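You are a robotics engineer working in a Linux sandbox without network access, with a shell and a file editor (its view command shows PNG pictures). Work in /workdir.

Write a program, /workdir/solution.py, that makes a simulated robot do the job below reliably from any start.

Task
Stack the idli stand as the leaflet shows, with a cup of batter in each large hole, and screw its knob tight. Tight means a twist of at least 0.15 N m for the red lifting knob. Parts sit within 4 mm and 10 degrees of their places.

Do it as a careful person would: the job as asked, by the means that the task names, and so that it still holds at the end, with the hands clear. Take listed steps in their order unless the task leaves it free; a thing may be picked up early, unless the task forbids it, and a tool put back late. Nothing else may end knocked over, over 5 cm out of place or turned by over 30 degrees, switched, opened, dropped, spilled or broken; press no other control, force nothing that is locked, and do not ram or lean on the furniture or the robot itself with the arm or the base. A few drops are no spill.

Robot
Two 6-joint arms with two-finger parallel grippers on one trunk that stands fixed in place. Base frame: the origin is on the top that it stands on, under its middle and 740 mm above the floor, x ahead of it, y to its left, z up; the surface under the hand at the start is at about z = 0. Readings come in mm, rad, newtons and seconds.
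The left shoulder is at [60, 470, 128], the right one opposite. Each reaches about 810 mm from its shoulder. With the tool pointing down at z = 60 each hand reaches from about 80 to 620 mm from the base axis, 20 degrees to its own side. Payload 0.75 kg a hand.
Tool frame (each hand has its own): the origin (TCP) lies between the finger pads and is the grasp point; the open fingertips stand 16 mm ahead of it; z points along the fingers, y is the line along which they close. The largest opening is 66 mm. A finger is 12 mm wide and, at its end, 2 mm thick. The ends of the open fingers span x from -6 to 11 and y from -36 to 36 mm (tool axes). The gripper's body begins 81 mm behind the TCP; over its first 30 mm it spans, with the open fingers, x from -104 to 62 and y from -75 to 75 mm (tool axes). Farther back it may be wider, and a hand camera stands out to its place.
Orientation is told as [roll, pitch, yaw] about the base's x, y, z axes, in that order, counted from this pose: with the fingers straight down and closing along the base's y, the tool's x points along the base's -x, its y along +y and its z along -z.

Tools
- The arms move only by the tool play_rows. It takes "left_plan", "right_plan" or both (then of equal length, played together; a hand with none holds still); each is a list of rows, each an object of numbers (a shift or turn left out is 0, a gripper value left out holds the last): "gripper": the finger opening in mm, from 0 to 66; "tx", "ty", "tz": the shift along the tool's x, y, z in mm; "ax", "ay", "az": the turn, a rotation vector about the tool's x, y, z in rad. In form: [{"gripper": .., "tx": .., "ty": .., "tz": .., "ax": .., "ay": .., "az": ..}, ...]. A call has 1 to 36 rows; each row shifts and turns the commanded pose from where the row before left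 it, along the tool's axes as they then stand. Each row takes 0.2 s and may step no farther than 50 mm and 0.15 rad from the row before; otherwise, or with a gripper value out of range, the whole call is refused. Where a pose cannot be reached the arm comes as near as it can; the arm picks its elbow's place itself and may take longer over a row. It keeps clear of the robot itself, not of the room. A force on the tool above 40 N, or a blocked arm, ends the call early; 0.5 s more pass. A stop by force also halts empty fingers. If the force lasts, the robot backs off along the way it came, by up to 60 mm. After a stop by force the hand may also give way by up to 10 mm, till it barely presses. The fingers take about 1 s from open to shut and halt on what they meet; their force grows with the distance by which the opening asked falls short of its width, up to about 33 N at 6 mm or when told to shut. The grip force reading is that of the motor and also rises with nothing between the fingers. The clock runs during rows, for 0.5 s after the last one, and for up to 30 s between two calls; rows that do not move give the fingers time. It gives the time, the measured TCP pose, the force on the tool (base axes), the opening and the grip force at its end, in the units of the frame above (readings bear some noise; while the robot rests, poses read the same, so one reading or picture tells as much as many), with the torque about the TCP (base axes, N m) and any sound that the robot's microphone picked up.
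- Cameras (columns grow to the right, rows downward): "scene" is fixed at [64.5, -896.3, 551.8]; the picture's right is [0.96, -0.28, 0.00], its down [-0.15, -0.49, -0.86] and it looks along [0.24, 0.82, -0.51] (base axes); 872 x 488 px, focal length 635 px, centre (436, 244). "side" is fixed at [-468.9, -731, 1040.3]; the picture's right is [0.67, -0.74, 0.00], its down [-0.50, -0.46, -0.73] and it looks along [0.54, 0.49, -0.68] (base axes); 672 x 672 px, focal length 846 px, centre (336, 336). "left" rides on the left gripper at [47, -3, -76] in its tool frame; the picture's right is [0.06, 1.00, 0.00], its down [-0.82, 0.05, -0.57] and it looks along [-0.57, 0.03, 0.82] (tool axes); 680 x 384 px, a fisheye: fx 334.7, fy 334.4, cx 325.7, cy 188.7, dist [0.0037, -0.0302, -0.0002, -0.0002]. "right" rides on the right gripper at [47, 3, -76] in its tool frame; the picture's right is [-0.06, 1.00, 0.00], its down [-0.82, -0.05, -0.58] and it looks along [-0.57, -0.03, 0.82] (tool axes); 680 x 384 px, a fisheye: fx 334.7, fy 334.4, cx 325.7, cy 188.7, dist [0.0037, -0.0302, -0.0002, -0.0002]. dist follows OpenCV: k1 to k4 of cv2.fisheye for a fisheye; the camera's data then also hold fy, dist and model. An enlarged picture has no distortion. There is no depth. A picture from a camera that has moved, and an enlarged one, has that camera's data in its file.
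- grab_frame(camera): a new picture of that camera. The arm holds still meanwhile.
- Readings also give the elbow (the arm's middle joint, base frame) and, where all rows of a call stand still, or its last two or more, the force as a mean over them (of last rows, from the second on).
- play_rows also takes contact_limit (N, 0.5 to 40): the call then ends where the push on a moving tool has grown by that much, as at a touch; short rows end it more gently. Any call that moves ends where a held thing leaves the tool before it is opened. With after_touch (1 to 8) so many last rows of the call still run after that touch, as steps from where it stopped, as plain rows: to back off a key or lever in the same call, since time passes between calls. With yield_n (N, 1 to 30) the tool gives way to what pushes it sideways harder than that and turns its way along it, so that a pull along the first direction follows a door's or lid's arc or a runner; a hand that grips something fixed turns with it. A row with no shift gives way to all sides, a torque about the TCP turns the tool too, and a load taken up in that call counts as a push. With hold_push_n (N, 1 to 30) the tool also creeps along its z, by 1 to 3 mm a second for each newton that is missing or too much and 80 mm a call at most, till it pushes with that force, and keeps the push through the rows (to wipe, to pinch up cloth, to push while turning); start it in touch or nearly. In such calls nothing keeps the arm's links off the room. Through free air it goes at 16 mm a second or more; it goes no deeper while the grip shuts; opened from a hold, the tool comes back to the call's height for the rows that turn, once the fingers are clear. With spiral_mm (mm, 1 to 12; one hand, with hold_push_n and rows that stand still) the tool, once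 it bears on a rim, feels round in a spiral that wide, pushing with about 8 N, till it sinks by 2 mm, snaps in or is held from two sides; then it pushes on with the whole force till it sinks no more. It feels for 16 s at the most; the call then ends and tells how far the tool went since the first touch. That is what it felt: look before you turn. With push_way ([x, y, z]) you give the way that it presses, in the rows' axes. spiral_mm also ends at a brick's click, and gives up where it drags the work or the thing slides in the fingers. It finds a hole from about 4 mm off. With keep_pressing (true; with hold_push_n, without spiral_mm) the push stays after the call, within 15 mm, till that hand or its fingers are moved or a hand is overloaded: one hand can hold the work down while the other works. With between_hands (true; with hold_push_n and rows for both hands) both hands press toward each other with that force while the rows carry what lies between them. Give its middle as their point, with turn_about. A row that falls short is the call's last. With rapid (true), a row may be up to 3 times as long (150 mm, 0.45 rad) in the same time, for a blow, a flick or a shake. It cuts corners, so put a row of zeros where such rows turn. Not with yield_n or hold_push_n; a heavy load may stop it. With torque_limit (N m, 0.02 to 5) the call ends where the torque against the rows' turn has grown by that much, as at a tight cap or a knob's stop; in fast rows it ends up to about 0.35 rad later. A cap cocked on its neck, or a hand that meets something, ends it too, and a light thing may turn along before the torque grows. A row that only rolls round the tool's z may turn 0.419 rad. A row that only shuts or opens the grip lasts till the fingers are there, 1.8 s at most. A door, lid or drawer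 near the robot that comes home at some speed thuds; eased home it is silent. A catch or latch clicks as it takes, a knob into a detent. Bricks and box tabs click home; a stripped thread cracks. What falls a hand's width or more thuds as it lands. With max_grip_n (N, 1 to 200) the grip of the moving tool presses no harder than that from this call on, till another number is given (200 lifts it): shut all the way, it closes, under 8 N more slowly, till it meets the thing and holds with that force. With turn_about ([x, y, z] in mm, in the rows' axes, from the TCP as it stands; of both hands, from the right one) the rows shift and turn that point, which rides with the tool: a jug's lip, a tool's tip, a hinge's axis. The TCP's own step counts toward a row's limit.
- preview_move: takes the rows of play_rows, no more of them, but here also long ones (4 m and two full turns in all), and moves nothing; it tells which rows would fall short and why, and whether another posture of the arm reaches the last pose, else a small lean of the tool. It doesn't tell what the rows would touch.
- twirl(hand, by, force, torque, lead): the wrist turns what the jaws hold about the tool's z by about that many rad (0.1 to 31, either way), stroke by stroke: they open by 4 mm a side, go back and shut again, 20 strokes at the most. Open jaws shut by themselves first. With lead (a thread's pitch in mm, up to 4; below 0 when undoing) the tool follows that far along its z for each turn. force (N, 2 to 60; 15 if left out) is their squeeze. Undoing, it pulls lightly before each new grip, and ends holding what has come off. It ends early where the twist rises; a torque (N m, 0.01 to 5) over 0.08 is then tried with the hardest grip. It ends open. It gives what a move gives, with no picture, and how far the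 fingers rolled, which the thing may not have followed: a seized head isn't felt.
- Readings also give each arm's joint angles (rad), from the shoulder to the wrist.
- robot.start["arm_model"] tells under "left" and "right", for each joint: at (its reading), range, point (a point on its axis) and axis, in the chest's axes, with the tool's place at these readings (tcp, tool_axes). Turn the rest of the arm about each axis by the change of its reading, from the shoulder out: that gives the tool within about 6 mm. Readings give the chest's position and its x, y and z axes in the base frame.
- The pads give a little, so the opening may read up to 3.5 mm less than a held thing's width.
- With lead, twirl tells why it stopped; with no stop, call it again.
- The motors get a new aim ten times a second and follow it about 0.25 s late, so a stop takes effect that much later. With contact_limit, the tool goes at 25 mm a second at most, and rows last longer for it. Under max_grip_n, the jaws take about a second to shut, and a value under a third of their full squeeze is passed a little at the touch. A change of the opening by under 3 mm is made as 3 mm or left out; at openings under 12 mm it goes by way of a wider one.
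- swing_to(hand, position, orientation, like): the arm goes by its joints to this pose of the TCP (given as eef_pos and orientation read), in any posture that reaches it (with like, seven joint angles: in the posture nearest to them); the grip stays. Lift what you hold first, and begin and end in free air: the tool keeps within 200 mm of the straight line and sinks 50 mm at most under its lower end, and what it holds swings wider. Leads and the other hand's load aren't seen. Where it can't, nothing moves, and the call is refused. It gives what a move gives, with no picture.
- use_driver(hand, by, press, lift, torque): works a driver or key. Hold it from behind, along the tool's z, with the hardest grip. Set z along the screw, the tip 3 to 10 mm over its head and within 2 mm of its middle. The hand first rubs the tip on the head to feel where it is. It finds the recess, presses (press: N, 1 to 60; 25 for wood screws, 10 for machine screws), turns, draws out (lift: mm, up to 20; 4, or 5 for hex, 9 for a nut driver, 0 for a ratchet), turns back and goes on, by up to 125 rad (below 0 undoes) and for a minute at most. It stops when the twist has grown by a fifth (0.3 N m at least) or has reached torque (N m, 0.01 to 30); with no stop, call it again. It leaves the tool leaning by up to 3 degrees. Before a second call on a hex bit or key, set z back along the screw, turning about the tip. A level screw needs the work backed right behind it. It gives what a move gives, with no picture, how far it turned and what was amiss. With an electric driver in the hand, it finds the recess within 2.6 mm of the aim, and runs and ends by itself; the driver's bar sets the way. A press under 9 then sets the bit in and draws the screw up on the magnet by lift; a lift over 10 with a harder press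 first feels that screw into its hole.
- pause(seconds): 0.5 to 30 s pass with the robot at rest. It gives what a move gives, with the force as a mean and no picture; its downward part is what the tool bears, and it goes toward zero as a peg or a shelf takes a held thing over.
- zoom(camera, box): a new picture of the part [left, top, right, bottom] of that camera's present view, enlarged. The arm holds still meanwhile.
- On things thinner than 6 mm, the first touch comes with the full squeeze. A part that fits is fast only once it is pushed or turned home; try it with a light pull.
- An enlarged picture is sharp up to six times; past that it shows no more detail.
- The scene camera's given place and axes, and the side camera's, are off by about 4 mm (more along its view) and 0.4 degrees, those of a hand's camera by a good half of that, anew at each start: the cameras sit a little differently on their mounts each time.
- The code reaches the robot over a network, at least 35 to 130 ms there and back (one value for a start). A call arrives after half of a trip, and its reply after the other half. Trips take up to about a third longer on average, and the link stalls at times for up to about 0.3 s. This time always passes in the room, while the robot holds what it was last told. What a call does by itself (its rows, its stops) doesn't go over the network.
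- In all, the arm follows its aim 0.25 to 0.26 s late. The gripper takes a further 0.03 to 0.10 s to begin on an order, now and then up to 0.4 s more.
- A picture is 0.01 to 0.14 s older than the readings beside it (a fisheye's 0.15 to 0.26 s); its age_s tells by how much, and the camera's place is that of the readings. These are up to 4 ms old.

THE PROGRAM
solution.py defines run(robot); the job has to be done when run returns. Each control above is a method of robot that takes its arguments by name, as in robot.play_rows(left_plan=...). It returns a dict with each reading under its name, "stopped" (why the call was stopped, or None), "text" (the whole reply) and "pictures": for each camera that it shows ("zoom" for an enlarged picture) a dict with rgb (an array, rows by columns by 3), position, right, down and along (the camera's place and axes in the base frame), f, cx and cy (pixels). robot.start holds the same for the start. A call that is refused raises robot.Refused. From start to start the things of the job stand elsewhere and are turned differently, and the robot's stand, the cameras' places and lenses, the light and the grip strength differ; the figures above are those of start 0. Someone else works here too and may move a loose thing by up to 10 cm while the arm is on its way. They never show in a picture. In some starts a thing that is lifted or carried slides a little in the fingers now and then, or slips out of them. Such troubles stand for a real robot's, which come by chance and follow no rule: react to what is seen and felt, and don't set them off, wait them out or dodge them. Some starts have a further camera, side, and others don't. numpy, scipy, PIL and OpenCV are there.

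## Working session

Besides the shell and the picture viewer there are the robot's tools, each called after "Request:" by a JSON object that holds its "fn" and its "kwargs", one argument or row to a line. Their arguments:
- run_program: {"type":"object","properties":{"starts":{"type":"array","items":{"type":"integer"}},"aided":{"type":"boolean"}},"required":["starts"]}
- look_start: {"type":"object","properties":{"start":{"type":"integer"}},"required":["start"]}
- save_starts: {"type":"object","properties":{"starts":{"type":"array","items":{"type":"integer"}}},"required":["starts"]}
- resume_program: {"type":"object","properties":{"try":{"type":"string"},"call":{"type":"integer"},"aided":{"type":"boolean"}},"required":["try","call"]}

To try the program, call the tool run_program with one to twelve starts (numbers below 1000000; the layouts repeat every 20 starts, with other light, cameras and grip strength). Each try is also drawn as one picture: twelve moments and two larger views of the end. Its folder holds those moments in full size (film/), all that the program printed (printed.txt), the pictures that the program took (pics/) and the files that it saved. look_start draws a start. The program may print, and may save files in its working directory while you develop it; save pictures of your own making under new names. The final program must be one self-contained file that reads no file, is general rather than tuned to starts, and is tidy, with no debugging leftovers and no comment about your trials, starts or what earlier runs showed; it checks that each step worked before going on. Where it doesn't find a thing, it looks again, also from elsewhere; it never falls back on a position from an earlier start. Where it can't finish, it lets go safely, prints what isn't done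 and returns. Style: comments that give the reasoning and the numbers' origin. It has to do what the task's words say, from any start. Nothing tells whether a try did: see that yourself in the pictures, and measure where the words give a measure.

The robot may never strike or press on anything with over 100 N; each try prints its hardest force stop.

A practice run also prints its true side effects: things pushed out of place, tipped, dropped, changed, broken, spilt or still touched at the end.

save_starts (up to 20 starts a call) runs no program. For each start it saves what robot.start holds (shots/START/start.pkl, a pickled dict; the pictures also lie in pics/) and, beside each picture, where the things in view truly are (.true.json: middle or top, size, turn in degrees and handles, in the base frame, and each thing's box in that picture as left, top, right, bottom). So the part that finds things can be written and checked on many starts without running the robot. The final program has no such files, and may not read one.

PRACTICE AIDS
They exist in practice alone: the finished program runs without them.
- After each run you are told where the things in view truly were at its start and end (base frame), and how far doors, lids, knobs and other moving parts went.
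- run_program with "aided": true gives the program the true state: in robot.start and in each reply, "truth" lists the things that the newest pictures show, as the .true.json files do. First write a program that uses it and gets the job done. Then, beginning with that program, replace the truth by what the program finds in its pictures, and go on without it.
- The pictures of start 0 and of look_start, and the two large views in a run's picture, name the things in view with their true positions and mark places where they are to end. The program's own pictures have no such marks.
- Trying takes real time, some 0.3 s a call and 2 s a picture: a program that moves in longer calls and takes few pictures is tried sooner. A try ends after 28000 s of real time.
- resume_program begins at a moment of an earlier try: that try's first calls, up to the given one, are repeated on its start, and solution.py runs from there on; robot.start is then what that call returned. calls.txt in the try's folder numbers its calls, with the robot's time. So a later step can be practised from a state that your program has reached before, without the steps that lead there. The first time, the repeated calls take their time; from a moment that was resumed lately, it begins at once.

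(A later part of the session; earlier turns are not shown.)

View /workdir/pics/m.png

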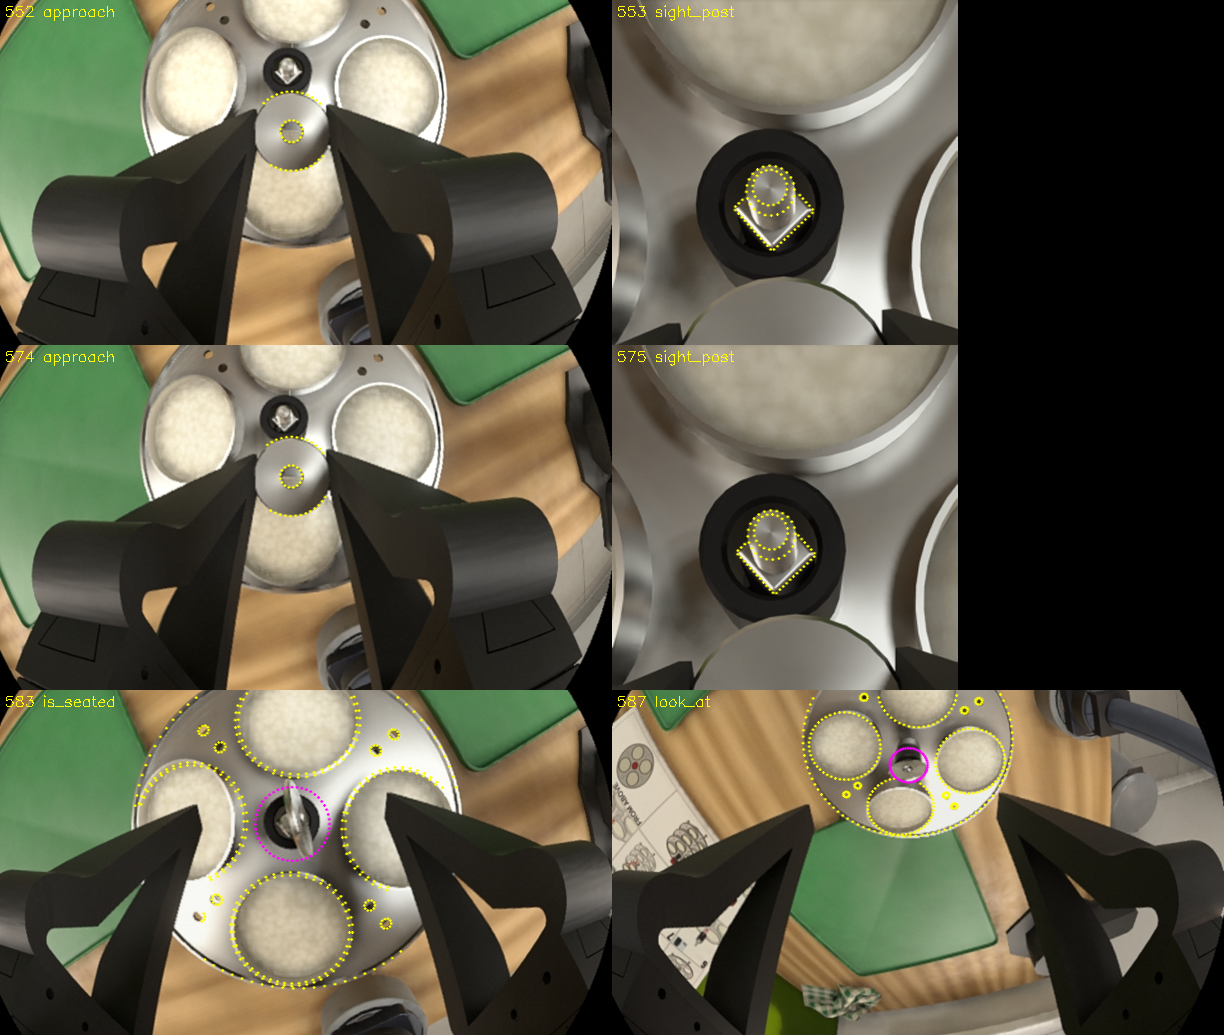

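```bash
cd /workdir && wc -l dev/*.py solution.py && cat dev/core.py
```

```text
    32 dev/base0.py
     2 dev/build.py
   736 dev/core.py
   678 dev/core_v1.py
    45 dev/err1.py
    48 dev/err2.py
    27 dev/expA.py
    30 dev/expB.py
    24 dev/expC.py
    16 dev/expD.py
    29 dev/expE.py
    41 dev/expK.py
    10 dev/fitview.py
    24 dev/fr1.py
    20 dev/fr2.py
    26 dev/fr3.py
    14 dev/fr4.py
     8 dev/fr5.py
    10 dev/geo1.py
    24 dev/geo2.py
    10 dev/geo3.py
    25 dev/geo4.py
   468 dev/job.py
   227 dev/job_v1.py
    21 dev/kin0.py
    50 dev/log.py
    10 dev/mkstate.py
    60 dev/mock.py
    29 dev/off.py
   141 dev/parts.py
   120 dev/parts_v1.py
    12 dev/rd.py
   190 dev/scene.py
   136 dev/scene_v1.py
     9 dev/show.py
     3 dev/state.py
   210 dev/survey.py
   116 dev/survey_v1.py
    46 dev/t1.py
    51 dev/t2.py
    18 dev/t3.py
    20 dev/t4.py
    24 dev/t5.py
    71 dev/vis0.py
     8 dev/z1.py
  1800 solution.py
  5719 total
"""Stack the idli stand: cups, spacers and plates in the leaflet's order, then washer and knob.

The arms' readings are off by degrees while the post leaves half a millimetre of play, so the
program first calibrates both arms from hand-camera pictures of the parts, and then looks again
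from close by before every grip and every fit. Lengths are in mm, angles in rad.
"""
import collections
import functools
import itertools

import cv2
import numpy as np
from scipy.sparse.csgraph import dijkstra
from scipy.spatial import ConvexHull
from scipy.spatial.transform import Rotation

UP = np.array([0.0, 0.0, 1.0])
DEG = np.pi / 180


class Setback(Exception):
    """Something did not go as planned, but the step can be tried again; the message says what."""


class Stuck(Exception):
    """The job cannot be finished; the message says why."""


# ---------------------------------------------------------------- geometry

def rotation(vector):
    return cv2.Rodrigues(np.asarray(vector, float))[0]


def rotation_vector(matrix):
    return Rotation.from_matrix(matrix).as_rotvec()


def pose(point=(0, 0, 0), axes=np.eye(3)):
    result = np.eye(4)
    result[:3, :3], result[:3, 3] = axes, point
    return result


def level_pose(point, yaw=0.0):
    return pose(point, rotation(UP * yaw))


def inverse(frame):
    return pose(-frame[:3, 3] @ frame[:3, :3], frame[:3, :3].T)


def carry(frame, points):
    """Points given in a frame, expressed in that frame's parent."""
    return np.asarray(points, float) @ frame[:3, :3].T + frame[:3, 3]


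def shifted(frame, shift):
    return pose(frame[:3, 3] + shift, frame[:3, :3])


def difference(goal, frame):
    """The shift and the rotation vector (parent's axes) that lead from frame to goal."""
    return np.r_[goal[:3, 3] - frame[:3, 3], rotation_vector(goal[:3, :3] @ frame[:3, :3].T)]


def nudged(frame, step):
    return pose(frame[:3, 3] + step[:3], rotation(step[3:]) @ frame[:3, :3])


def yaw_of(frame):
    return np.arctan2(frame[1, 0], frame[0, 0])


def tilt_of(frame):
    return np.arccos(np.clip(frame[2, 2], -1, 1))


def wrap(angle, period=2 * np.pi):
    return (angle + period / 2) % period - period / 2


def unit(vectors):
    return vectors / (np.linalg.norm(vectors, axis=-1, keepdims=True) + 1e-12)


FINGERS_DOWN = np.diag([-1.0, 1.0, -1.0])
WRIST = np.array([0.0, 0.0, -200.0])  # where the three wrist axes meet, in the tool frame


def heading(tool):
    """The yaw of a tool, told by its closing line, which stays level whatever the lean."""
    return np.arctan2(-tool[0, 1], tool[1, 1])


def tool_axes(yaw, lean):
    """Fingers down with a level closing line. A negative lean brings the camera over the tips."""
    return rotation(UP * yaw) @ rotation([0, -lean, 0]) @ FINGERS_DOWN


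def ring(radius, z, count, centre=(0, 0)):
    """Points on a level circle, each with its direction along the circle (six columns)."""
    angle = (np.arange(count) + 0.3) * 2 * np.pi / count
    cos, sin = np.cos(angle), np.sin(angle)
    return np.c_[centre[0] + radius * cos, centre[1] + radius * sin, z + 0 * cos, -sin, cos, 0 * cos]


def line(start, end, count):
    start, end = np.asarray(start, float), np.asarray(end, float)
    along = (np.arange(count)[:, None] + 0.5) / count
    return np.c_[start + along * (end - start), np.tile(unit(end - start), (count, 1))]


class Solid:
    """A convex body, to tell what it hides from a camera and how near it comes to things."""

    def __init__(self, corners, planes=None):
        self.corners = np.asarray(corners, float)
        self.planes = planes
        if planes is None:
            self.planes = np.unique(ConvexHull(self.corners).equations.round(5), axis=0)

    @staticmethod
    def box(xs, ys, zs):
        return Solid([(x, y, z) for x in xs for y in ys for z in zs])

    @staticmethod
    def drum(radius, bottom, top):
        # A thin post needs corners all along it, or a hand could pass between its ends unnoticed.
        levels = np.linspace(bottom, top, 2 + int((top - bottom) / (2 * radius)))
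        return Solid(np.vstack([ring(radius * 1.02, z, 16)[:, :3] for z in levels]))

    def at(self, frame):
        normals = self.planes[:, :3] @ frame[:3, :3].T
        return Solid(carry(frame, self.corners), np.c_[normals, self.planes[:, 3] - normals @ frame[:3, 3]])

    def distance(self, points):
        """A lower bound of each point's distance; negative inside."""
        return (points @ self.planes[:, :3].T + self.planes[:, 3]).max(1)

    def hides(self, eye, points, margin):
        outside = self.planes[:, :3] @ eye + self.planes[:, 3] - margin
        rate = (points - eye) @ self.planes[:, :3].T
        meet = -outside / np.where(np.abs(rate) < 1e-9, 1e-9, rate)
        enter = np.where(rate < 0, meet, 0).max(1)
        leave = np.where(rate >= 0, meet, 1).min(1)
        return np.maximum(enter, 0) < np.minimum(leave, 1)


# The hand in its tool frame: the robot's data sheet, and pictures of it for the tapers.
FINGER = np.array([(x, y, 16) for x in (-4, 9) for y in (0, 2)]
                  + [(x, y, -32) for x in (-25, 27) for y in (0, 18)]
                  + [(x, y, -81) for x in (-25, 27) for y in (0, 20)], float)
HAND_BODY = [Solid.box((-32, 32), (-76, 76), (-120, -81)),     # rail
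             Solid.box((30, 62), (-14, 14), (-92, -68)),       # camera
             Solid.box((-104, -30), (-23, 23), (-135, -92)),   # bracket
             Solid.box((-35, 35), (-35, 35), (-230, -120))]    # wrist
FINGER_SOLIDS = [Solid(FINGER), Solid(FINGER * [1, -1, 1])]
WIDE_OPEN = 66.0
FINGERTIPS = (0, 0, 16)
STILL = {'tx': 0.0}  # a row that does not move


def fingers(gap):
    return [solid.at(pose([0, side * gap / 2, 0])) for solid, side in zip(FINGER_SOLIDS, (1, -1))]


# ---------------------------------------------------------------- pictures

def edge_field(image):
    """Each pixel's edge as a vector of length up to 1. Its angle is doubled, so that it does not
    matter which side of the edge is the brighter one."""
    dx, dy = (cv2.Sobel(image, cv2.CV_32F, *order) / 8 for order in ((1, 0), (0, 1)))
    xx, yy, xy = (dx * dx).sum(2), (dy * dy).sum(2), (dx * dy).sum(2)
    return np.dstack([xx - yy, 2 * xy]) / (xx + yy + 30)[..., None]


def edge_code(along):
    """What edge_field holds on sharp edges that run along these directions."""
    doubled = 2 * np.arctan2(along[:, 0], -along[:, 1])
    return np.c_[np.cos(doubled), np.sin(doubled)]


class Picture:
    """A hand camera's picture, with the joint angles at which it was taken."""

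    def __init__(self, data, arm, scale=1.0):
        self.arm, self.gap = arm, arm.gap
        self.angles = arm.angles_for(camera_pose(data) @ inverse(arm.mount), arm.angles)
        self.focal = np.array([data['f'], data.get('fy', data['f'])])
        self.fisheye = data['dist'] if data.get('model') == 'fisheye' else None
        # Whole pictures count from a pixel's corner, enlarged ones from its middle.
        self.centre = np.array([data['cx'], data['cy']], float) - 0.5 * (self.fisheye is not None)
        self.rgb = data['rgb']
        if scale < 1:
            self.rgb = cv2.resize(self.rgb, None, fx=scale, fy=scale, interpolation=cv2.INTER_AREA)
            self.focal, self.centre = self.focal * scale, (self.centre + 0.5) * scale - 0.5
        self.size = np.array(self.rgb.shape[1::-1])
        # The square root evens out the contrast of edges in dark and in bright parts.
        self.image = cv2.GaussianBlur(np.sqrt(self.rgb.astype(np.float32) * 255), (0, 0), 0.9)

    @property
    def tool(self):
        return self.arm.true_tool(self.angles)

    @property
    def camera(self):
        return self.tool @ self.arm.true_mount()

    def project(self, points):
        """Pixels of points that are given in the camera's frame."""
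        if self.fisheye is None:
            return points[..., :2] / np.maximum(points[..., 2:], 1e-3) * self.focal + self.centre
        off_axis = np.hypot(points[..., 0], points[..., 1]) + 1e-9
        angle = np.arctan2(off_axis, points[..., 2])
        bent = angle * np.polyval([*self.fisheye[::-1], 1], np.minimum(angle, 1.3) ** 2)
        return points[..., :2] * (bent / off_axis)[..., None] * self.focal + self.centre

    def shows(self, points, solids=(), margin=2.0):
        """Which points (camera frame) are in the picture, and behind neither a finger nor a solid."""
        pixels = self.project(points)
        seen = (points[:, 2] > 0.5 * np.linalg.norm(points, axis=1))  # the fisheye is black past 60 degrees
        seen &= ((pixels > 3) & (pixels < self.size - 4)).all(1)
        to_camera = inverse(self.arm.true_mount())
        for finger in fingers(self.gap):
            seen[seen] = ~finger.at(to_camera).hides(np.zeros(3), points[seen], margin)
        if solids:
            to_camera = inverse(self.camera)
            for solid in solids:
                seen[seen] = ~solid.at(to_camera).hides(np.zeros(3), points[seen], 0.0)
        return seen

    def sample(self, pixels, image=None):
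        pixels = pixels.astype(np.float32)
        return cv2.remap(self.image if image is None else image, pixels[..., 0], pixels[..., 1],
                         cv2.INTER_LINEAR, borderMode=cv2.BORDER_REPLICATE)

    def colours(self, points, solids=()):
        """The colours at points (base frame), and which of the points the picture shows."""
        points = carry(inverse(self.camera), points)
        return self.sample(self.project(points)[None], self.rgb)[0].astype(float), self.shows(points, solids)

    def edge_offsets(self, pixels, normals, reach):
        """How far along each normal the likeliest edge lies, and its contrast."""
        step = max(0.5, reach / 16)
        offsets = np.arange(-reach - 2 * step, reach + 2.01 * step, step)
        profile = self.sample(pixels[:, None] + offsets[None, :, None] * normals[:, None])
        slope = np.linalg.norm(profile[:, 2:] - profile[:, :-2], axis=-1) / np.sqrt(2 * step)
        offsets, inner = offsets[1:-1], slope[:, 1:-1]
        peaks = (inner >= slope[:, :-2]) & (inner > slope[:, 2:])
        merit = peaks * np.minimum(inner, 25) * np.exp(-(offsets[1:-1] / reach) ** 2)
        row, best = np.arange(len(pixels)), merit.argmax(1) + 1
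        before, peak, after = (slope[row, best + k] for k in (-1, 0, 1))
        fraction = np.clip(0.5 * (before - after) / np.minimum(before - 2 * peak + after, -1e-6), -1, 1)
        return offsets[best] + fraction * step, peak * (merit.max(1) > 0)

    def fit(self, outline, guess, spread, reach, solids=()):
        """Move an outline from its guessed pose (base frame) onto the picture's edges.

        outline(eye) gives points and directions in the thing's frame; spread is how far the guess
        may be off (shift and turn, base axes); reach is how far edges are sought at first, in mm.
        """
        camera = self.camera
        start = frame = inverse(camera) @ guess
        to_camera = np.kron(np.eye(2), camera[:3, :3].T)
        prior = to_camera @ np.diag(1 / np.square(spread, dtype=float)) @ to_camera.T
        widest = max(3.0, reach * self.focal[0] / np.linalg.norm(frame[:3, 3]))
        for width in [*np.geomspace(widest, 2.5, 6), 2.0]:
            model = outline(inverse(frame)[:3, 3])
            total = len(model)
            model = model[self.shows(carry(frame, model[:, :3]), solids)]
            if len(model) < 12:
                return None
            points = carry(frame, model[:, :3])
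            pixels = self.project(points)
            along = unit(self.project(points + 0.05 * model[:, 3:] @ frame[:3, :3].T) - pixels)
            normals = np.c_[-along[:, 1], along[:, 0]]
            offsets, contrast = self.edge_offsets(pixels, normals, width)
            targets = pixels + offsets[:, None] * normals
            slopes = np.stack([((self.project(points + 0.01 * axis) - pixels) * normals).sum(1) / 0.01
                               for axis in np.eye(3)], 1)
            jacobian = np.c_[slopes, np.cross(points - frame[:3, 3], slopes)]
            for _ in range(4):
                miss = ((targets - self.project(carry(frame, model[:, :3]))) * normals).sum(1)
                # Grain gives slopes of up to about 3; wrong edges are damped by their distance.
                weight = np.clip((contrast - 2) / 8, 0, 1) / (1 + (miss / (0.35 * width)) ** 2) ** 2
                information = jacobian.T @ (jacobian * weight[:, None])
                pull = jacobian.T @ (miss * weight) + prior @ difference(start, frame)
                frame = nudged(frame, np.linalg.solve(information + prior, pull))
        hits = np.count_nonzero((np.abs(miss) < 1.2) & (contrast > 3))
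        return Sighting(self, frame, information, hits / len(model), hits / total)

    def seek(self, outline, guess, within, turns=(0.0,), solids=()):
        """Try all level shifts of up to within mm, and turns, and return the pose that lies best on edges.

        This goes before a fit where many edges run side by side, so that the nearest is often wrong.
        """
        to_camera, field = inverse(self.camera), edge_field(self.image)
        grain = np.linalg.norm(carry(to_camera, guess[:3, 3])) / self.focal[0]  # one pixel
        steps = np.arange(-within, within + grain, grain)
        shifts = np.array([(x, y, 0) for x in steps for y in steps])
        best, merit = guess, 0
        for turn in turns:
            frame = to_camera @ guess @ level_pose((0, 0, 0), turn)
            model = outline(inverse(frame)[:3, 3])
            model = model[self.shows(carry(frame, model[:, :3]), solids)]
            if len(model) < 12:
                continue
            points = carry(frame, model[:, :3])
            along = self.project(points + 0.05 * model[:, 3:] @ frame[:3, :3].T) - self.project(points)
            pixels = self.project(points + (shifts @ to_camera[:3, :3].T)[:, None])
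            merits = (self.sample(pixels, field) * edge_code(along)).sum(2).mean(1)
            if merits.max() > merit:
                best, merit = shifted(guess, shifts[merits.argmax()]) @ level_pose((0, 0, 0), turn), merits.max()
< truncated lines 363-490 >
..., errors[22:])

    def true_tool(self, angles):
        return self.true_chain(angles)[0]

    def true_mount(self):
        return self.mount @ pose(self.errors[12:15], rotation(self.errors[15:18]))

    @property
    def tool(self):
        return self.true_tool(self.angles)

    def sensitivity(self, angles, torques, seen):
        """The base-frame pose of something seen by the camera, and how each error moves it."""
        tool, axes, pivots, links = self.true_chain(angles, torques)
        camera = tool @ self.true_mount()
        frame = camera @ seen

        def turns(about, through):
            return np.c_[np.cross(about, frame[:3, 3] - through), about]

        def shifts(along):
            return np.c_[along, np.zeros((3, 3))]

        joints, camera_axes = turns(axes, pivots), camera[:3, :3].T
        return frame, camera, np.vstack([joints, shifts(np.eye(3)), turns(np.eye(3), self.shoulder),
                                         shifts(camera_axes), turns(camera_axes, camera[:3, 3]),
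                                         joints[1:5] * torques[:, None], shifts(links)]).T

    def angles_for(self, goal, angles, chain=None):
        """Newton's method from the given angles; by the readings' geometry unless a chain is given."""
        scale = np.r_[1, 1, 1, 200, 200, 200]
        for _ in range(25):
            tool, axes, pivots, _ = (chain or self.chain)(angles)
            miss = difference(goal, tool) * scale
            if np.abs(miss).max() < 0.01:
                break
            jacobian = np.c_[np.cross(axes, tool[:3, 3] - pivots), axes].T * scale[:, None]
            step = np.linalg.solve(jacobian.T @ jacobian + 4 * np.eye(6), jacobian.T @ miss)
            angles = angles + step / max(1, np.abs(step).max() / 0.5)
            angles[2] = max(angles[2], self.limits[2, 0])
        return angles

    def strain(self, tool):
        """How far the wrist is from the shoulder, and how far the hand is turned from straight out."""
        wrist = carry(tool, WRIST) - self.shoulder
        return np.linalg.norm(wrist), abs(wrap(heading(tool) - np.arctan2(wrist[1], wrist[0])))

    def is_easy(self, tool):
        """A quick test of reach, with room for corrections: the arm is 606 mm long, the hand turns 175 degrees."""
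        stretch, twist = self.strain(tool)
        return 150 < stretch < 595 and twist < 165 * DEG

    def reach(self, goal, angles=None):
        """The angles that put the true tool at goal, or None if a joint would come near its end."""
        wrist = carry(goal, WRIST) - self.shoulder
        if np.linalg.norm(wrist) > 603:
            return None
        if angles is None:
            side = self.axes[0, 2]
            angles = np.array([side * np.arctan2(wrist[1], wrist[0]), 0, 1.5, 0, 1.4, 0])
            angles[5] = wrap(angles[0] - side * heading(goal))
            angles = self.angles_for(goal, angles)
            angles[5] = wrap(angles[5])
        torques = self.gravity_torques(angles)
        angles = self.angles_for(goal, angles, lambda trial: self.true_chain(trial, torques))
        inside = (angles > self.limits[:, 0] + 0.06).all() and (angles < self.limits[:, 1] - 0.06).all()
        there = np.abs(difference(goal, self.true_chain(angles, torques)[0])).max() < 0.05
        return angles if inside and there else None

    def lag(self, angles, push):
        """How far the command is ahead of joints at these angles."""
        load = np.r_[0, self.gravity_torques(angles), 0]
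        return push * (self.PLAY + self.PLAY_PER_LOAD * np.abs(load)) - self.SAG * load + self.bias

    def call(self, control, **arguments):
        try:
            self.read(control(**arguments))
        except self.robot.Refused as refusal:
            raise Setback(f'a move of the {self.name} hand was refused: {refusal}')

    def anchor(self):
        """Rows count from the commanded pose, which no reading tells: set it, without moving the arm."""
        self.push, self.bias = np.zeros(6), np.zeros(6)
        aim = self.angles + self.lag(self.angles, 0)
        command = self.chain(aim)[0]
        orientation = Rotation.from_matrix(command[:3, :3] @ FINGERS_DOWN).as_euler('xyz')
        self.call(self.robot.swing_to, hand=self.name, position=command[:3, 3].tolist(),
                  orientation=orientation.tolist(), like=np.insert(self.angles, 2, 0).tolist())
        self.aim = aim

    def play(self, rows, **options):
        """Play rows; tells why the robot stopped early, if it did. The command is then no longer known."""
        self.call(self.robot.play_rows, **{self.name + '_plan': rows}, **options)
        if self.reply['stopped']:
            self.aim = None
        return self.reply['stopped']

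    def follow(self, path, touching=False):
        """Play a list of joint angles, the command leading each joint by what it will lag.

        What a move through free air ends short is added to later commands, though not in full:
        the joints stick and jump by chance, too.
        """
        if self.aim is None:
            self.anchor()
        aim, push, before, rows = self.aim, self.push, self.angles, []
        for angles in path:
            # Undoing the play of shoulder or elbow is too coarse a step for errors of a few mrad.
            push = np.clip(push + (angles - before) / [0.0005, 0.002, 0.002, 0.001, 0.001, 0.001], -1, 1)
            command, aim, before = self.chain(aim)[0], angles + self.lag(angles, push), angles
            step = difference(inverse(command) @ self.chain(aim)[0], np.eye(4))
            rows.append(dict(zip(('tx', 'ty', 'tz', 'ax', 'ay', 'az'), step.tolist())))
        stopped = self.play(rows + [STILL] * 2)
        if stopped:
            raise Setback(stopped)
        self.aim, self.push = aim, push
        if not touching:
            self.bias = self.bias + 0.7 * np.clip(path[-1] - self.angles, -0.02, 0.02)

    def roll(self, angle, step, **options):
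        """Turn the last joint alone, by about step a row; tells whether it got all the way."""
        if self.aim is None:
            self.anchor()
        count = int(np.ceil(abs(angle) / step))
        if self.play([{'az': angle / count}] * count + [STILL] * 2, **options):
            return False
        self.aim = self.aim + np.r_[np.zeros(5), angle]
        return True

    def way(self, start, goal):
        """The poses between two poses, by share of the way.

        The wrist goes round the shoulder and the hand never turns through the gap in its range,
        so the whole way is in reach if its ends are. The turn about the vertical is kept apart
        from the change of lean, which leaves a held thing level.
        """
        def polar(tool):
            x, y, _ = carry(tool, WRIST) - self.shoulder
            bearing = np.arctan2(y, x)
            return np.array([np.hypot(x, y), bearing, tool[2, 3], bearing + wrap(heading(tool) - bearing)])

        first, change = polar(start), polar(goal) - polar(start)
        rest = rotation_vector(start[:3, :3].T @ rotation(-UP * change[3]) @ goal[:3, :3])

        def at(share):
            radius, bearing, z, _ = first + share * change
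            axes = rotation(UP * change[3] * share) @ start[:3, :3] @ rotation(rest * share)
            x, y, _ = self.shoulder + radius * np.array([np.cos(bearing), np.sin(bearing), 0]) - axes @ WRIST
            return pose([x, y, z], axes)
        return at

    def line_to(self, goal, pace=30.0, touching=False):
        """Move the true tool to goal, at most pace mm a row, easing in and out."""
        if self.reach(goal) is None:
            raise Setback(f'the {self.name} hand cannot reach {goal[:3, 3].round()}')
        at = self.way(self.tool, goal)
        steps = np.array([difference(at(share + 0.1), at(share)) for share in np.arange(10) / 10])
        # A row may turn 0.15 rad, of which the joints' play can take up a fifth.
        rows = 10 * max(np.linalg.norm(steps[:, :3], axis=1).max() / pace, np.linalg.norm(steps[:, 3:], axis=1).max() / 0.11)
        count = max(int(np.ceil(rows)), 1)
        # A long soft end keeps the joints from swinging past.
        ramp = np.ones(min(count, 3) + 1)
        speeds = np.convolve(np.convolve(np.ones(count), ramp), ramp[1:])
        shares = np.cumsum(speeds) / speeds.sum()
        for part in np.array_split(shares, len(shares) // 34 + 1):
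            angles, path = self.angles, []
            for share in part:
                angles = self.angles_for(at(share), angles, self.true_chain)
                path.append(angles)
            self.follow(path, touching or part[-1] < shares[-1])

    def miss(self, goal, point=FINGERTIPS):
        """How far a point of the tool frame is from where goal would put it."""
        return carry(self.tool, point) - carry(goal, point)

    def land(self, goal, point=FINGERTIPS, within=1.5, tries=3):
        """Come down to goal through free air, till a point of the tool frame is within so many mm of its place.

        From rest the joints do not take small steps, they jump by 1 to 3 mm. So a miss is mended
        by rising a little and coming down again, with all joints in motion.
        """
        self.line_to(goal, 8)
        for _ in range(tries - 1):
            miss = self.miss(goal, point)
            if np.hypot(*miss[:2]) < within and abs(miss[2]) < 2:
                break
            self.follow([self.angles_for(shifted(goal, UP * z), self.angles, self.true_chain)
                         for z in (4, 7, 7, 5, 3, 1.2, 0)])

    def press(self, force, **options):
        """Creep along the fingers till they push with that force."""
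        self.play([STILL] * 7, hold_push_n=force, **options)
        self.aim = None

    def grip(self, gap, force=200):
        """Open or shut the fingers, and let them come to rest."""
        for rows in ([{'gripper': float(gap)}, STILL], [STILL] * 2):
            if self.play(rows, max_grip_n=force):
                raise Setback(self.reply['stopped'])

    def look(self):
        return Picture(self.robot.grab_frame(camera=self.name)['pictures'][self.name], self)

    def look_closely(self, point, across):
        """An enlarged picture of about so many mm round a point (base frame), at 6 pixels to the mm."""
        whole = self.whole_picture
        point = carry(inverse(self.tool @ self.true_mount()), point)
        half = np.clip(across / 2 * whole.focal[0] / np.linalg.norm(point), 57, 180)  # 57: six times
        middle = np.clip(whole.project(point), half, whole.size - half)
        box = [int(value) for value in np.r_[middle - half, middle + half]]
        data = self.robot.zoom(camera=self.name, box=box)['pictures']['zoom']
        return Picture(data, self, 6 * np.linalg.norm(point) / data['f'])


# ---------------------------------------------------------------- calibration

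class Mark:
    """A level thing that stands still, as a landmark: x, y, z and yaw of its frame."""

    def __init__(self, point, yaw=0.0, height_spread=0.2):
        self.state = np.r_[point, yaw].astype(float)
        self.height, self.height_spread = point[2], height_spread

    @property
    def point(self):
        return self.state[:3].copy()

    @property
    def frame(self):
        return level_pose(self.state[:3], self.state[3])


class Calibration:
    """Finds the arms' errors and the landmarks' places that best explain all sightings."""

    def __init__(self, arms):
        self.arms, self.records, self.slots, self.covariance = arms, [], {}, None

    @staticmethod
    def record(sighting, mark, whole):
        """A plate's whole pose, or only the line of sight to a small round thing, with its weights."""
        frame = sighting.frame
        if whole:
            quarters = round((mark.state[3] - yaw_of(sighting.in_base)) / (np.pi / 2))
            frame = frame @ level_pose((0, 0, 0), quarters * np.pi / 2)
            # Neighbouring edge points err alike, hence the factor; the floor is what the arm model misses.
            spread = (6 * np.linalg.inv(sighting.information + 1e-3 * np.eye(6))
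                      + np.diag([0.25 ** 2] * 3 + [0.0015 ** 2] * 3))
            weights = np.linalg.inv(np.linalg.cholesky(spread))
        else:
            across = np.linalg.svd(frame[None, :3, 3])[2][1:]
            weights = np.c_[across, np.zeros((2, 3))] / (0.3 + 0.002 * np.linalg.norm(frame[:3, 3]))
        return sighting.arm, sighting.angles, sighting.arm.gravity_torques(sighting.angles), frame, weights, mark

    def add(self, sighting, mark, whole=True):
        self.records.append(self.record(sighting, mark, whole))

    def linearised(self, arm, angles, torques, seen, weights, mark):
        frame, camera, effects = arm.sensitivity(angles, torques, seen)
        weights = weights @ np.kron(np.eye(2), camera[:3, :3].T)
        jacobian = weights @ np.c_[effects, -np.eye(6)[:, [0, 1, 2, 5]]]
        return weights @ difference(mark.frame, frame), jacobian, np.r_[self.slots[arm], self.slots[mark]]

    def surprise(self, sighting, mark):
        """By how many standard deviations a plate is seen away from where it should be."""
        if mark not in self.slots:
            return 0.0
        miss, jacobian, where = self.linearised(*self.record(sighting, mark, True))
        spread = np.eye(6) + jacobian @ self.covariance[np.ix_(where, where)] @ jacobian.T
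        return np.sqrt(miss @ np.linalg.solve(spread, miss) / 6)

    def solve(self, rounds=2):
        marks = list(dict.fromkeys(record[-1] for record in self.records))
        size = len(Arm.ERROR_SIZES)
        self.slots = {arm: np.arange(size) + size * index for index, arm in enumerate(self.arms)}
        self.slots.update({mark: np.arange(4) + size * len(self.arms) + 4 * index for index, mark in enumerate(marks)})
        stiffness = 1 / np.concatenate([Arm.ERROR_SIZES] * len(self.arms)
                                       + [[300, 300, mark.height_spread, 3] for mark in marks]) ** 2
        for turn in range(rounds):
            normal = np.diag(stiffness)
            pull = stiffness * np.concatenate([-arm.errors for arm in self.arms]
                                              + [[0, 0, mark.height - mark.state[2], 0] for mark in marks])
            for record in self.records:
                miss, jacobian, where = self.linearised(*record)
                # Only the last round discounts outliers: before it everything may be far off.
                trust = 1 / (1 + np.mean(miss ** 2) / 6) if turn == rounds - 1 else 1
                normal[np.ix_(where, where)] += trust * jacobian.T @ jacobian
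                pull[where] += trust * jacobian.T @ miss
            self.covariance = np.linalg.inv(normal)
            step = self.covariance @ pull
            for arm in self.arms:
                arm.errors = arm.errors + step[self.slots[arm]]
            for mark in marks:
                mark.state = mark.state + step[self.slots[mark]]
```

```bash
cd /workdir && cat dev/parts.py dev/scene.py
```

```text
# ---------------------------------------------------------------- the parts

# Sizes were measured in calibrated pictures. Each part's frame lies in the middle of its top face
# (a plate's in that of its sheet).
TRAY_FLOOR = 4.0
HOLES = 36.06 * np.array([(1, 1, 0), (-1, 1, 0), (-1, -1, 0), (1, -1, 0)], float)
SHEET, HUB_RADIUS, HUB_TOP = 3.0, 10.0, 14.0
TIER = 44.0                    # sheet, hub and spacer
SHOULDER, TIP = 128.0, 140.0   # over the base's sheet: where the square post ends, and the stud
STAND_SHEET = 24.0             # over the table
CUP_BAND = 12.3                # the straight part of a cup, which stays above its plate


class Kind:
    """A round part: its size, its outline as a camera sees it, and its colour."""

    spread = np.array([6, 6, 0.05, 0.001, 0.001, 0.001])  # too small to tell height and tilt from afar

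    def __init__(self, name, height, profile, bore=0.0, tint=None, rest=None):
        """profile lists radius and depth of the walls from the top down, as far as they make sharp edges."""
        self.name, self.height, self.bore, self.tint = name, height, bore, tint
        self.radius, self.walls = np.max(profile, 0)
        # From close by, walls do tell them.
        self.close_spread = np.array([3, 3, 3, 0.03, 0.03, 0.001]) if self.walls else self.spread
        self.rest = TRAY_FLOOR + height if rest is None else rest  # the frame's height on a tray
        self.top = np.vstack([ring(profile[0][0], 0, 48)] + ([ring(bore, 0, 16)] if bore else []))
        self.skin = np.vstack([ring(radius, -depth, 48)[:, :3] for radius, depth in profile])
        self.solid = Solid.drum(self.radius, -height, 0)

    def outline(self, eye):
        """The edges seen from eye: the silhouette, the bore, and what shows of the bore's lower end."""
        if not self.walls:
            return self.top

        def on_top(points):
            return eye[:2] + (points[:, :2] - eye[:2]) * eye[2] / (eye[2] - points[:, 2:3])

        hull = self.skin[cv2.convexHull(on_top(self.skin).astype(np.float32), returnPoints=False)[:, 0]]
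        hull = np.vstack([hull, hull[:1]])
        length = np.r_[0, np.cumsum(np.linalg.norm(np.diff(on_top(hull), axis=0), axis=1))]
        points = np.stack([np.interp(np.linspace(0, length[-1], 129), length, column) for column in hull.T], 1)
        lower = ring(self.bore, -self.height, 32)
        return np.vstack([np.c_[points[1::2], unit(points[2::2] - points[:-1:2])], self.top[48:],
                          lower[np.linalg.norm(on_top(lower), axis=1) < self.bore - 0.3]])

    def candidates(self, picture, z, centre, half):
        """Rough poses: patches of the part's colour and size, or edges like its top's."""
        grain = max(0.7, self.radius / 10)
        if self.tint is None:
            return picture.matches(self.top, z, centre, half, grain, least=0.2)
        sunk = self.walls / 2
        image, valid, places = picture.from_above(z - sunk, centre, half + 2 * self.radius, grain)
        tint = self.tint(image ** 2 / 255).astype(np.float32)

        def mean(radius):
            width = radius / grain
            weight = cv2.GaussianBlur(valid.astype(np.float32), (0, 0), width)
            return cv2.GaussianBlur(tint * valid, (0, 0), width) / (weight + 1e-6)

        score = (mean(0.5 * self.radius) - mean(1.2 * self.radius)) * valid
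        peaks = (score >= cv2.dilate(score, np.ones((int(2 * self.radius / grain) | 1,) * 2, np.uint8))) & (score > 0.1)
        middles = [places[cell] for cell in sorted(zip(*np.nonzero(peaks)), key=lambda cell: -score[cell])]
        # Seen at a slant, the strongest colour may lie anywhere from a wall's foot to its top.
        eye = picture.camera[:3, 3]
        return [level_pose(np.r_[(eye + (middle - eye) * (eye[2] - z + depth) / (eye[2] - middle[2]))[:2], z])
                for middle in middles for depth in np.unique(self.walls * np.array([0.15, 0.5, 0.85]))]

    def has_colour(self, picture, frame, solids=()):
        if self.tint is None:
            return True
        inner = np.vstack([ring(0.6 * self.radius, -share * self.walls, 8)[:, :3] for share in (0, 0.3, 0.6, 0.9)])
        colours, shown = picture.colours(carry(frame, inner), solids)
        return shown.sum() >= 8 and np.median(self.tint(colours[shown])) > 0.5

    def find(self, picture, z, centre, half, solids=()):
        """Sightings of such parts standing at height z within half of centre, the best first."""
        eye, found = picture.camera[:3, 3], []
        for guess in self.candidates(picture, z, centre, half)[:30]:
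            # At more than 50 degrees from the vertical, parts hide each other and the trays glare.
            if unit(eye - guess[:3, 3])[2] < 0.64 or not self.has_colour(picture, guess, solids):
                continue
            seen = picture.fit(self.outline, guess, self.spread, self.radius ** 0.45, solids)
            if seen and seen.match > 0.7 and seen.cover > 0.45 and self.has_colour(picture, seen.in_base, solids):
                found.append(seen)
        found.sort(key=lambda seen: -seen.cover * seen.match)
        return [seen for index, seen in enumerate(found)
                if all(np.linalg.norm(seen.frame[:3, 3] - other.frame[:3, 3]) > self.radius for other in found[:index])]


def paleness(rgb):
    """Batter is bright in all three colours; trays, wood and shaded steel are not."""
    return np.clip((rgb.min(-1) - 70) / 80, 0, 1)


def blackness(rgb):
    return np.clip((105 - rgb.max(-1)) / 60, 0, 1)


def redness(rgb):
    """The knob has over twice as much red as green; the wood has at most 1.6 times."""
    return np.clip(rgb[..., 0] / (rgb[..., 1] + 10) - 1.3, 0, 1)


class PlateKind(Kind):
    spread = np.array([20, 20, 15, 0.08, 0.08, 0.1])  # its outline tells its whole pose

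    def __init__(self):
        super().__init__('plate', SHEET, [(88.0, 0)])
        self.close_spread = np.array([3, 3, 3, 0.06, 0.06, 0.06])
        small = [ring(2.8, 0, 10, np.array(way) * radius)
                 for way in ((1, 0), (0, 1), (-1, 0), (0, -1)) for radius in (56, 70)]
        self.top = np.vstack([ring(25.4, 0, 48, hole) for hole in HOLES] + small + [ring(self.radius, 2, 96)])

    def candidates(self, picture, z, centre, half):
        return picture.matches(self.top, z, centre, half, 2.0, np.arange(0, 90, 6) * DEG, 0.12)[:4]


class CupKind(Kind):
    def __init__(self):
        super().__init__('cup', 30.0, [(28.8, 0)], tint=paleness)  # its walls mirror what is round them
        self.close_spread = np.array([3, 3, 3, 0.001, 0.001, 0.001])
        self.rim = np.vstack([ring(29.45, 0, 48), ring(27.95, 0, 48)])

    def outline(self, eye):
        """From close by both edges of the rim show, now one more and now the other."""
        return self.rim if np.linalg.norm(eye) < 150 else self.top


def post_outline(eye):
    """The stud's chamfered tip, which is the frame's origin, and the top of the square below it."""
    corners = [(3.9 * x, 3.9 * y, SHOULDER - TIP - 0.3) for x, y in ((1, 1), (-1, 1), (-1, -1), (1, -1))]
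    square = np.vstack([line(corners[index - 1], corners[index], 12) for index in range(4)])
    return np.vstack([ring(2.1, 0, 20), ring(3.0, -1.6, 24), square[~STUD.hides(eye, square[:, :3], 0.2)]])


STUD = Solid.drum(3.0, SHOULDER - TIP, -1.0)
PLATE, CUP = PlateKind(), CupKind()
SPACER = Kind('spacer', 27.0, [(10.0, 0), (10.0, 27)], 6.25, blackness)
WASHER = Kind('washer', 2.0, [(13.0, 0)], 3.6, rest=14.0)  # it lies on a pedestal
KNOB = Kind('knob', 21.0, [(14.2, 0), (15.0, 11), (13.7, 17.5)], tint=redness)

# ---------------------------------------------------------------- what is where

HUB = Solid.drum(HUB_RADIUS, 0, HUB_TOP)
POST = Solid.drum(5.7, -TIP, 0)  # from its tip down, as wide as the square's diagonal
TIERS = Solid.drum(PLATE.radius, -2 * TIER - STAND_SHEET, 0)  # from the uppermost sheet down
# Someone may move a loose part at any time, so the hands travel above the tallest everywhere.
CLUTTER_TOP = CUP.rest
CLUTTER = Solid.box((-500, 1200), (-1000, 1000), (-50, CLUTTER_TOP))
# The robot's own feet on the table: the trunk's at the origin and the arms' under the shoulders.
ROBOT_FEET = [Solid.drum(60, 0, 130)] + [Solid.drum(90, 0, 140).at(pose([60, y, 0])) for y in (470, -470)]


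class Part:
    """A part and its pose: in the base frame, in its plate's when stacked, in the tool's when held."""

    def __init__(self, kind, frame):
        self.kind, self.frame = kind, frame

    @property
    def point(self):
        return self.frame[:3, 3].copy()

    def solids(self, parent=np.eye(4)):
        return [solid.at(parent @ self.frame) for solid in [self.kind.solid] + [HUB] * (self.kind is PLATE)]


class Stand:
    """The stand as far as it is stacked."""

    def __init__(self, base):
        self.plate = base                   # the sheet of the uppermost plate
        self.tip = shifted(base, UP * TIP)  # the post's tip, turned as its square is
        self.parts = []                     # what sits on the uppermost plate

    def on_axis(self, z):
        return np.r_[self.tip[:2, 3], z]

    def turn_to_post(self, yaw):
        return wrap(yaw_of(self.tip) - yaw, np.pi / 2)

    def set_plate(self, frame):
        """A 9 mm hole lets a plate turn by 8 degrees on the 8 mm post; the base is one with it."""
        play = 8 * DEG * (frame[2, 3] > STAND_SHEET + 1)
        yaw = yaw_of(frame) + np.clip(self.turn_to_post(yaw_of(frame)), -play, play)
        self.plate, self.tip = frame, level_pose([*frame[:2, 3], self.tip[2, 3]], yaw)

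    def set_tip(self, frame):
        self.tip = frame
        self.plate = level_pose(self.on_axis(self.plate[2, 3]), yaw_of(self.plate))

    def outline(self, eye):
        """The uppermost plate's edges, and the rims of the cups that cover its holes."""
        return np.vstack([PLATE.top] + [CUP.outline(eye - part.point) + np.r_[part.point, 0, 0, 0]
                                        for part in self.parts if part.kind is CUP])

    def solids(self, without=()):
        """The parts are set a little low, so that none hides its own rim."""
        parts = [solid for part in self.parts for solid in part.solids(shifted(self.plate, -0.5 * UP))]
        return parts + [solid.at(frame) for solid, frame in ((HUB, self.plate), (TIERS, self.plate), (POST, self.tip))
                        if solid not in without]


class Scene:
    """The things on the table as last seen, and how the hands get round them."""

    def __init__(self, arms):
        self.arms, self.loose, self.stand = arms, [], None
        self.held = dict.fromkeys(arms)
        # Until the parts are found: everything lower than the post, with 25 mm for the arms' errors.
        self.unknown = [Solid.box((120, 700), (-700, 700), (0, STAND_SHEET + TIP + 25))]
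        self.fence_off_leaflet(470, 0)

    def fence_off_leaflet(self, foot_x, middle_y):
        """The leaflet stands behind the parts; it is under 400 mm wide and leans back by over 15 degrees."""
        self.leaflet = Solid([(x + 0.27 * z, middle_y + y, z)
                              for x in (foot_x, foot_x + 200) for y in (-220, 220) for z in (0, 330)])

    def load(self, arm):
        """What the hand holds, as solids in the tool frame."""
        return self.held[arm].solids() if self.held[arm] else []

    def things(self, without=()):
        solids = [solid for part in self.loose if part not in without for solid in part.solids()]
        return solids + (self.stand.solids(without) if self.stand else [])

    def obstacles(self, arm, without=()):
        others = [solid.at(other.tool) for other in self.arms if other is not arm
                  for solid in HAND_BODY + fingers(other.gap) + self.load(other)]
        fixed = self.unknown + ROBOT_FEET + [self.leaflet] + [CLUTTER] * (CLUTTER not in without)
        return self.things(without) + others + fixed

    @staticmethod
    def clearance(tool, hand, obstacles):
        """The least distance between solids that ride on the tool and the obstacles."""
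        corners = carry(tool, np.vstack([solid.corners for solid in hand]))
        distances = [solid.distance(corners).min() for solid in obstacles]
        near = [solid.corners for solid, distance in zip(obstacles, distances) if distance < 110]
        if near:
            points = carry(inverse(tool), np.vstack(near))
            distances += [solid.distance(points).min() for solid in hand]
        return min(distances)

    def best_poses(self, arm, options, without=(), room=2.0):
        """Of (cost, poses) options, the poses that the arm reaches with the most room to spare."""
        hand, obstacles, rated = HAND_BODY + fingers(WIDE_OPEN), self.obstacles(arm, without), []
        for cost, poses in options:
            if all(arm.is_easy(tool) for tool in poses):
                stretch, twist = np.max([arm.strain(tool) for tool in poses], 0)
                free = min(self.clearance(tool, hand, obstacles) for tool in poses)
                # In mm of room: more than 15 gains nothing; the ends of the arm's ranges cost a little.
                strain = max(stretch - 560, 0) / 8 + max(twist / DEG - 140, 0) / 6
                rated.append((cost + strain - min(free, 15), free, poses))
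        for _, free, poses in sorted(rated, key=lambda option: option[0]):
            if free > room and all(arm.reach(tool) is not None for tool in poses):
                return poses
        raise Setback(f'the {arm.name} hand has no room or reach at {options[0][1][0][:3, 3].round()}')

    def route(self, arm, goal):
        """The shortest clear way to goal, by poses above and round its two ends."""
        hand, obstacles = HAND_BODY + fingers(arm.gap) + self.load(arm), self.obstacles(arm)
        ends = [arm.tool, goal]
        # The way keeps 12 mm from everything, except that it may narrow toward an end that is closer.
        margins = [min(self.clearance(tool, hand, obstacles) - 1.5, 12) for tool in ends]

        def is_clear(tool):
            aside = [np.linalg.norm(difference(end, tool) * [1, 1, 0, 100, 100, 100]) for end in ends]
            wanted = min(12, *(margin + 0.1 * distance for margin, distance in zip(margins, aside)))
            return arm.strain(tool)[0] < 599.5 and self.clearance(tool, hand, obstacles) >= wanted

        def is_open(first, second):
            at, span = arm.way(first, second), difference(second, first)
            shares = np.linspace(0, 1, 3 + int(np.linalg.norm(span[:3]) / 10 + np.linalg.norm(span[3:]) / 0.07))
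            return all(is_clear(at(share)) for offset in (2, 0, 3, 1) for share in shares[1:-1][offset::4])

        if is_open(*ends):
            return [goal]
        shifts = [UP * z for z in (15, 30, 50, 80, 120, 170)]
        for radius, z in ((35, 0), (25, 30), (80, 0), (80, 40), (150, 0), (150, 90)):
            shifts += list(ring(radius, z, 10)[:, :3])
        nodes = ends + [tool for tool in (shifted(end, shift) for end in ends for shift in shifts)
                        if is_clear(tool) and arm.is_easy(tool)]
        points = np.array([tool[:3, 3] for tool in nodes])
        lengths = 40 + np.linalg.norm((points[:, None] - points) * [1, 1, 1.5], axis=2)
        checked = set()
        while True:  # legs are checked only once they lie on the shortest way that is left
            total, previous = dijkstra(lengths, indices=0, return_predecessors=True)
            if np.isinf(total[1]):
                raise Setback(f'the {arm.name} hand finds no clear way to {goal[:3, 3].round()}')
            order = [1]
            while order[0] != 0:
                order.insert(0, previous[order[0]])
            for leg in zip(order, order[1:]):
                if leg not in checked and not is_open(nodes[leg[0]], nodes[leg[1]]):
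                    lengths[leg] = lengths[leg[::-1]] = 0  # no leg
                    break
                checked.add(leg)
            else:
                return [nodes[index] for index in order[1:]]

    def lift(self, arm, z):
        """If the fingers or their load are lower than z: straight up, to 6 mm above it."""
        lowest = min(carry(arm.tool, solid.corners)[:, 2].min() for solid in fingers(arm.gap) + self.load(arm))
        if lowest < z:
            arm.line_to(shifted(arm.tool, UP * (z + 6 - lowest)), 10)

    def travel(self, arm, goal):
        self.lift(arm, CLUTTER_TOP + 5)
        for tool in self.route(arm, goal):
            arm.line_to(tool, 20 if self.held[arm] else 35)

    def park(self, arm):
        """Out of the other hand's way, high over the arm's own tray; what it holds stays level."""
        point = np.array([arm.shoulder[0] + 190, 0.9 * arm.shoulder[1], 240])
        axes = rotation(-UP * heading(arm.tool)) @ arm.tool[:3, :3] if self.held[arm] else FINGERS_DOWN
        if np.linalg.norm(arm.tool[:3, 3] - point) > 60:
            self.travel(arm, pose(point, axes))

    def viewpoint(self, arm, point, distance, turns, leans):
        """A pose from which the camera sees point in the band of its picture that the fingers leave free."""
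        sight = np.array([-np.sin(18 * DEG), 0, np.cos(18 * DEG)])
        bearing = np.arctan2(*(point - arm.shoulder)[1::-1])
        options = []
        for rank, (lean, turn) in enumerate(itertools.product(leans, turns)):
            axes = tool_axes(bearing + turn * DEG, lean * DEG)
            options.append((20 * rank, [pose(point - axes @ (distance * sight + arm.mount[:3, 3]), axes)]))
        try:
            return self.best_poses(arm, options, room=12)[0]
        except Setback:
            return None
```

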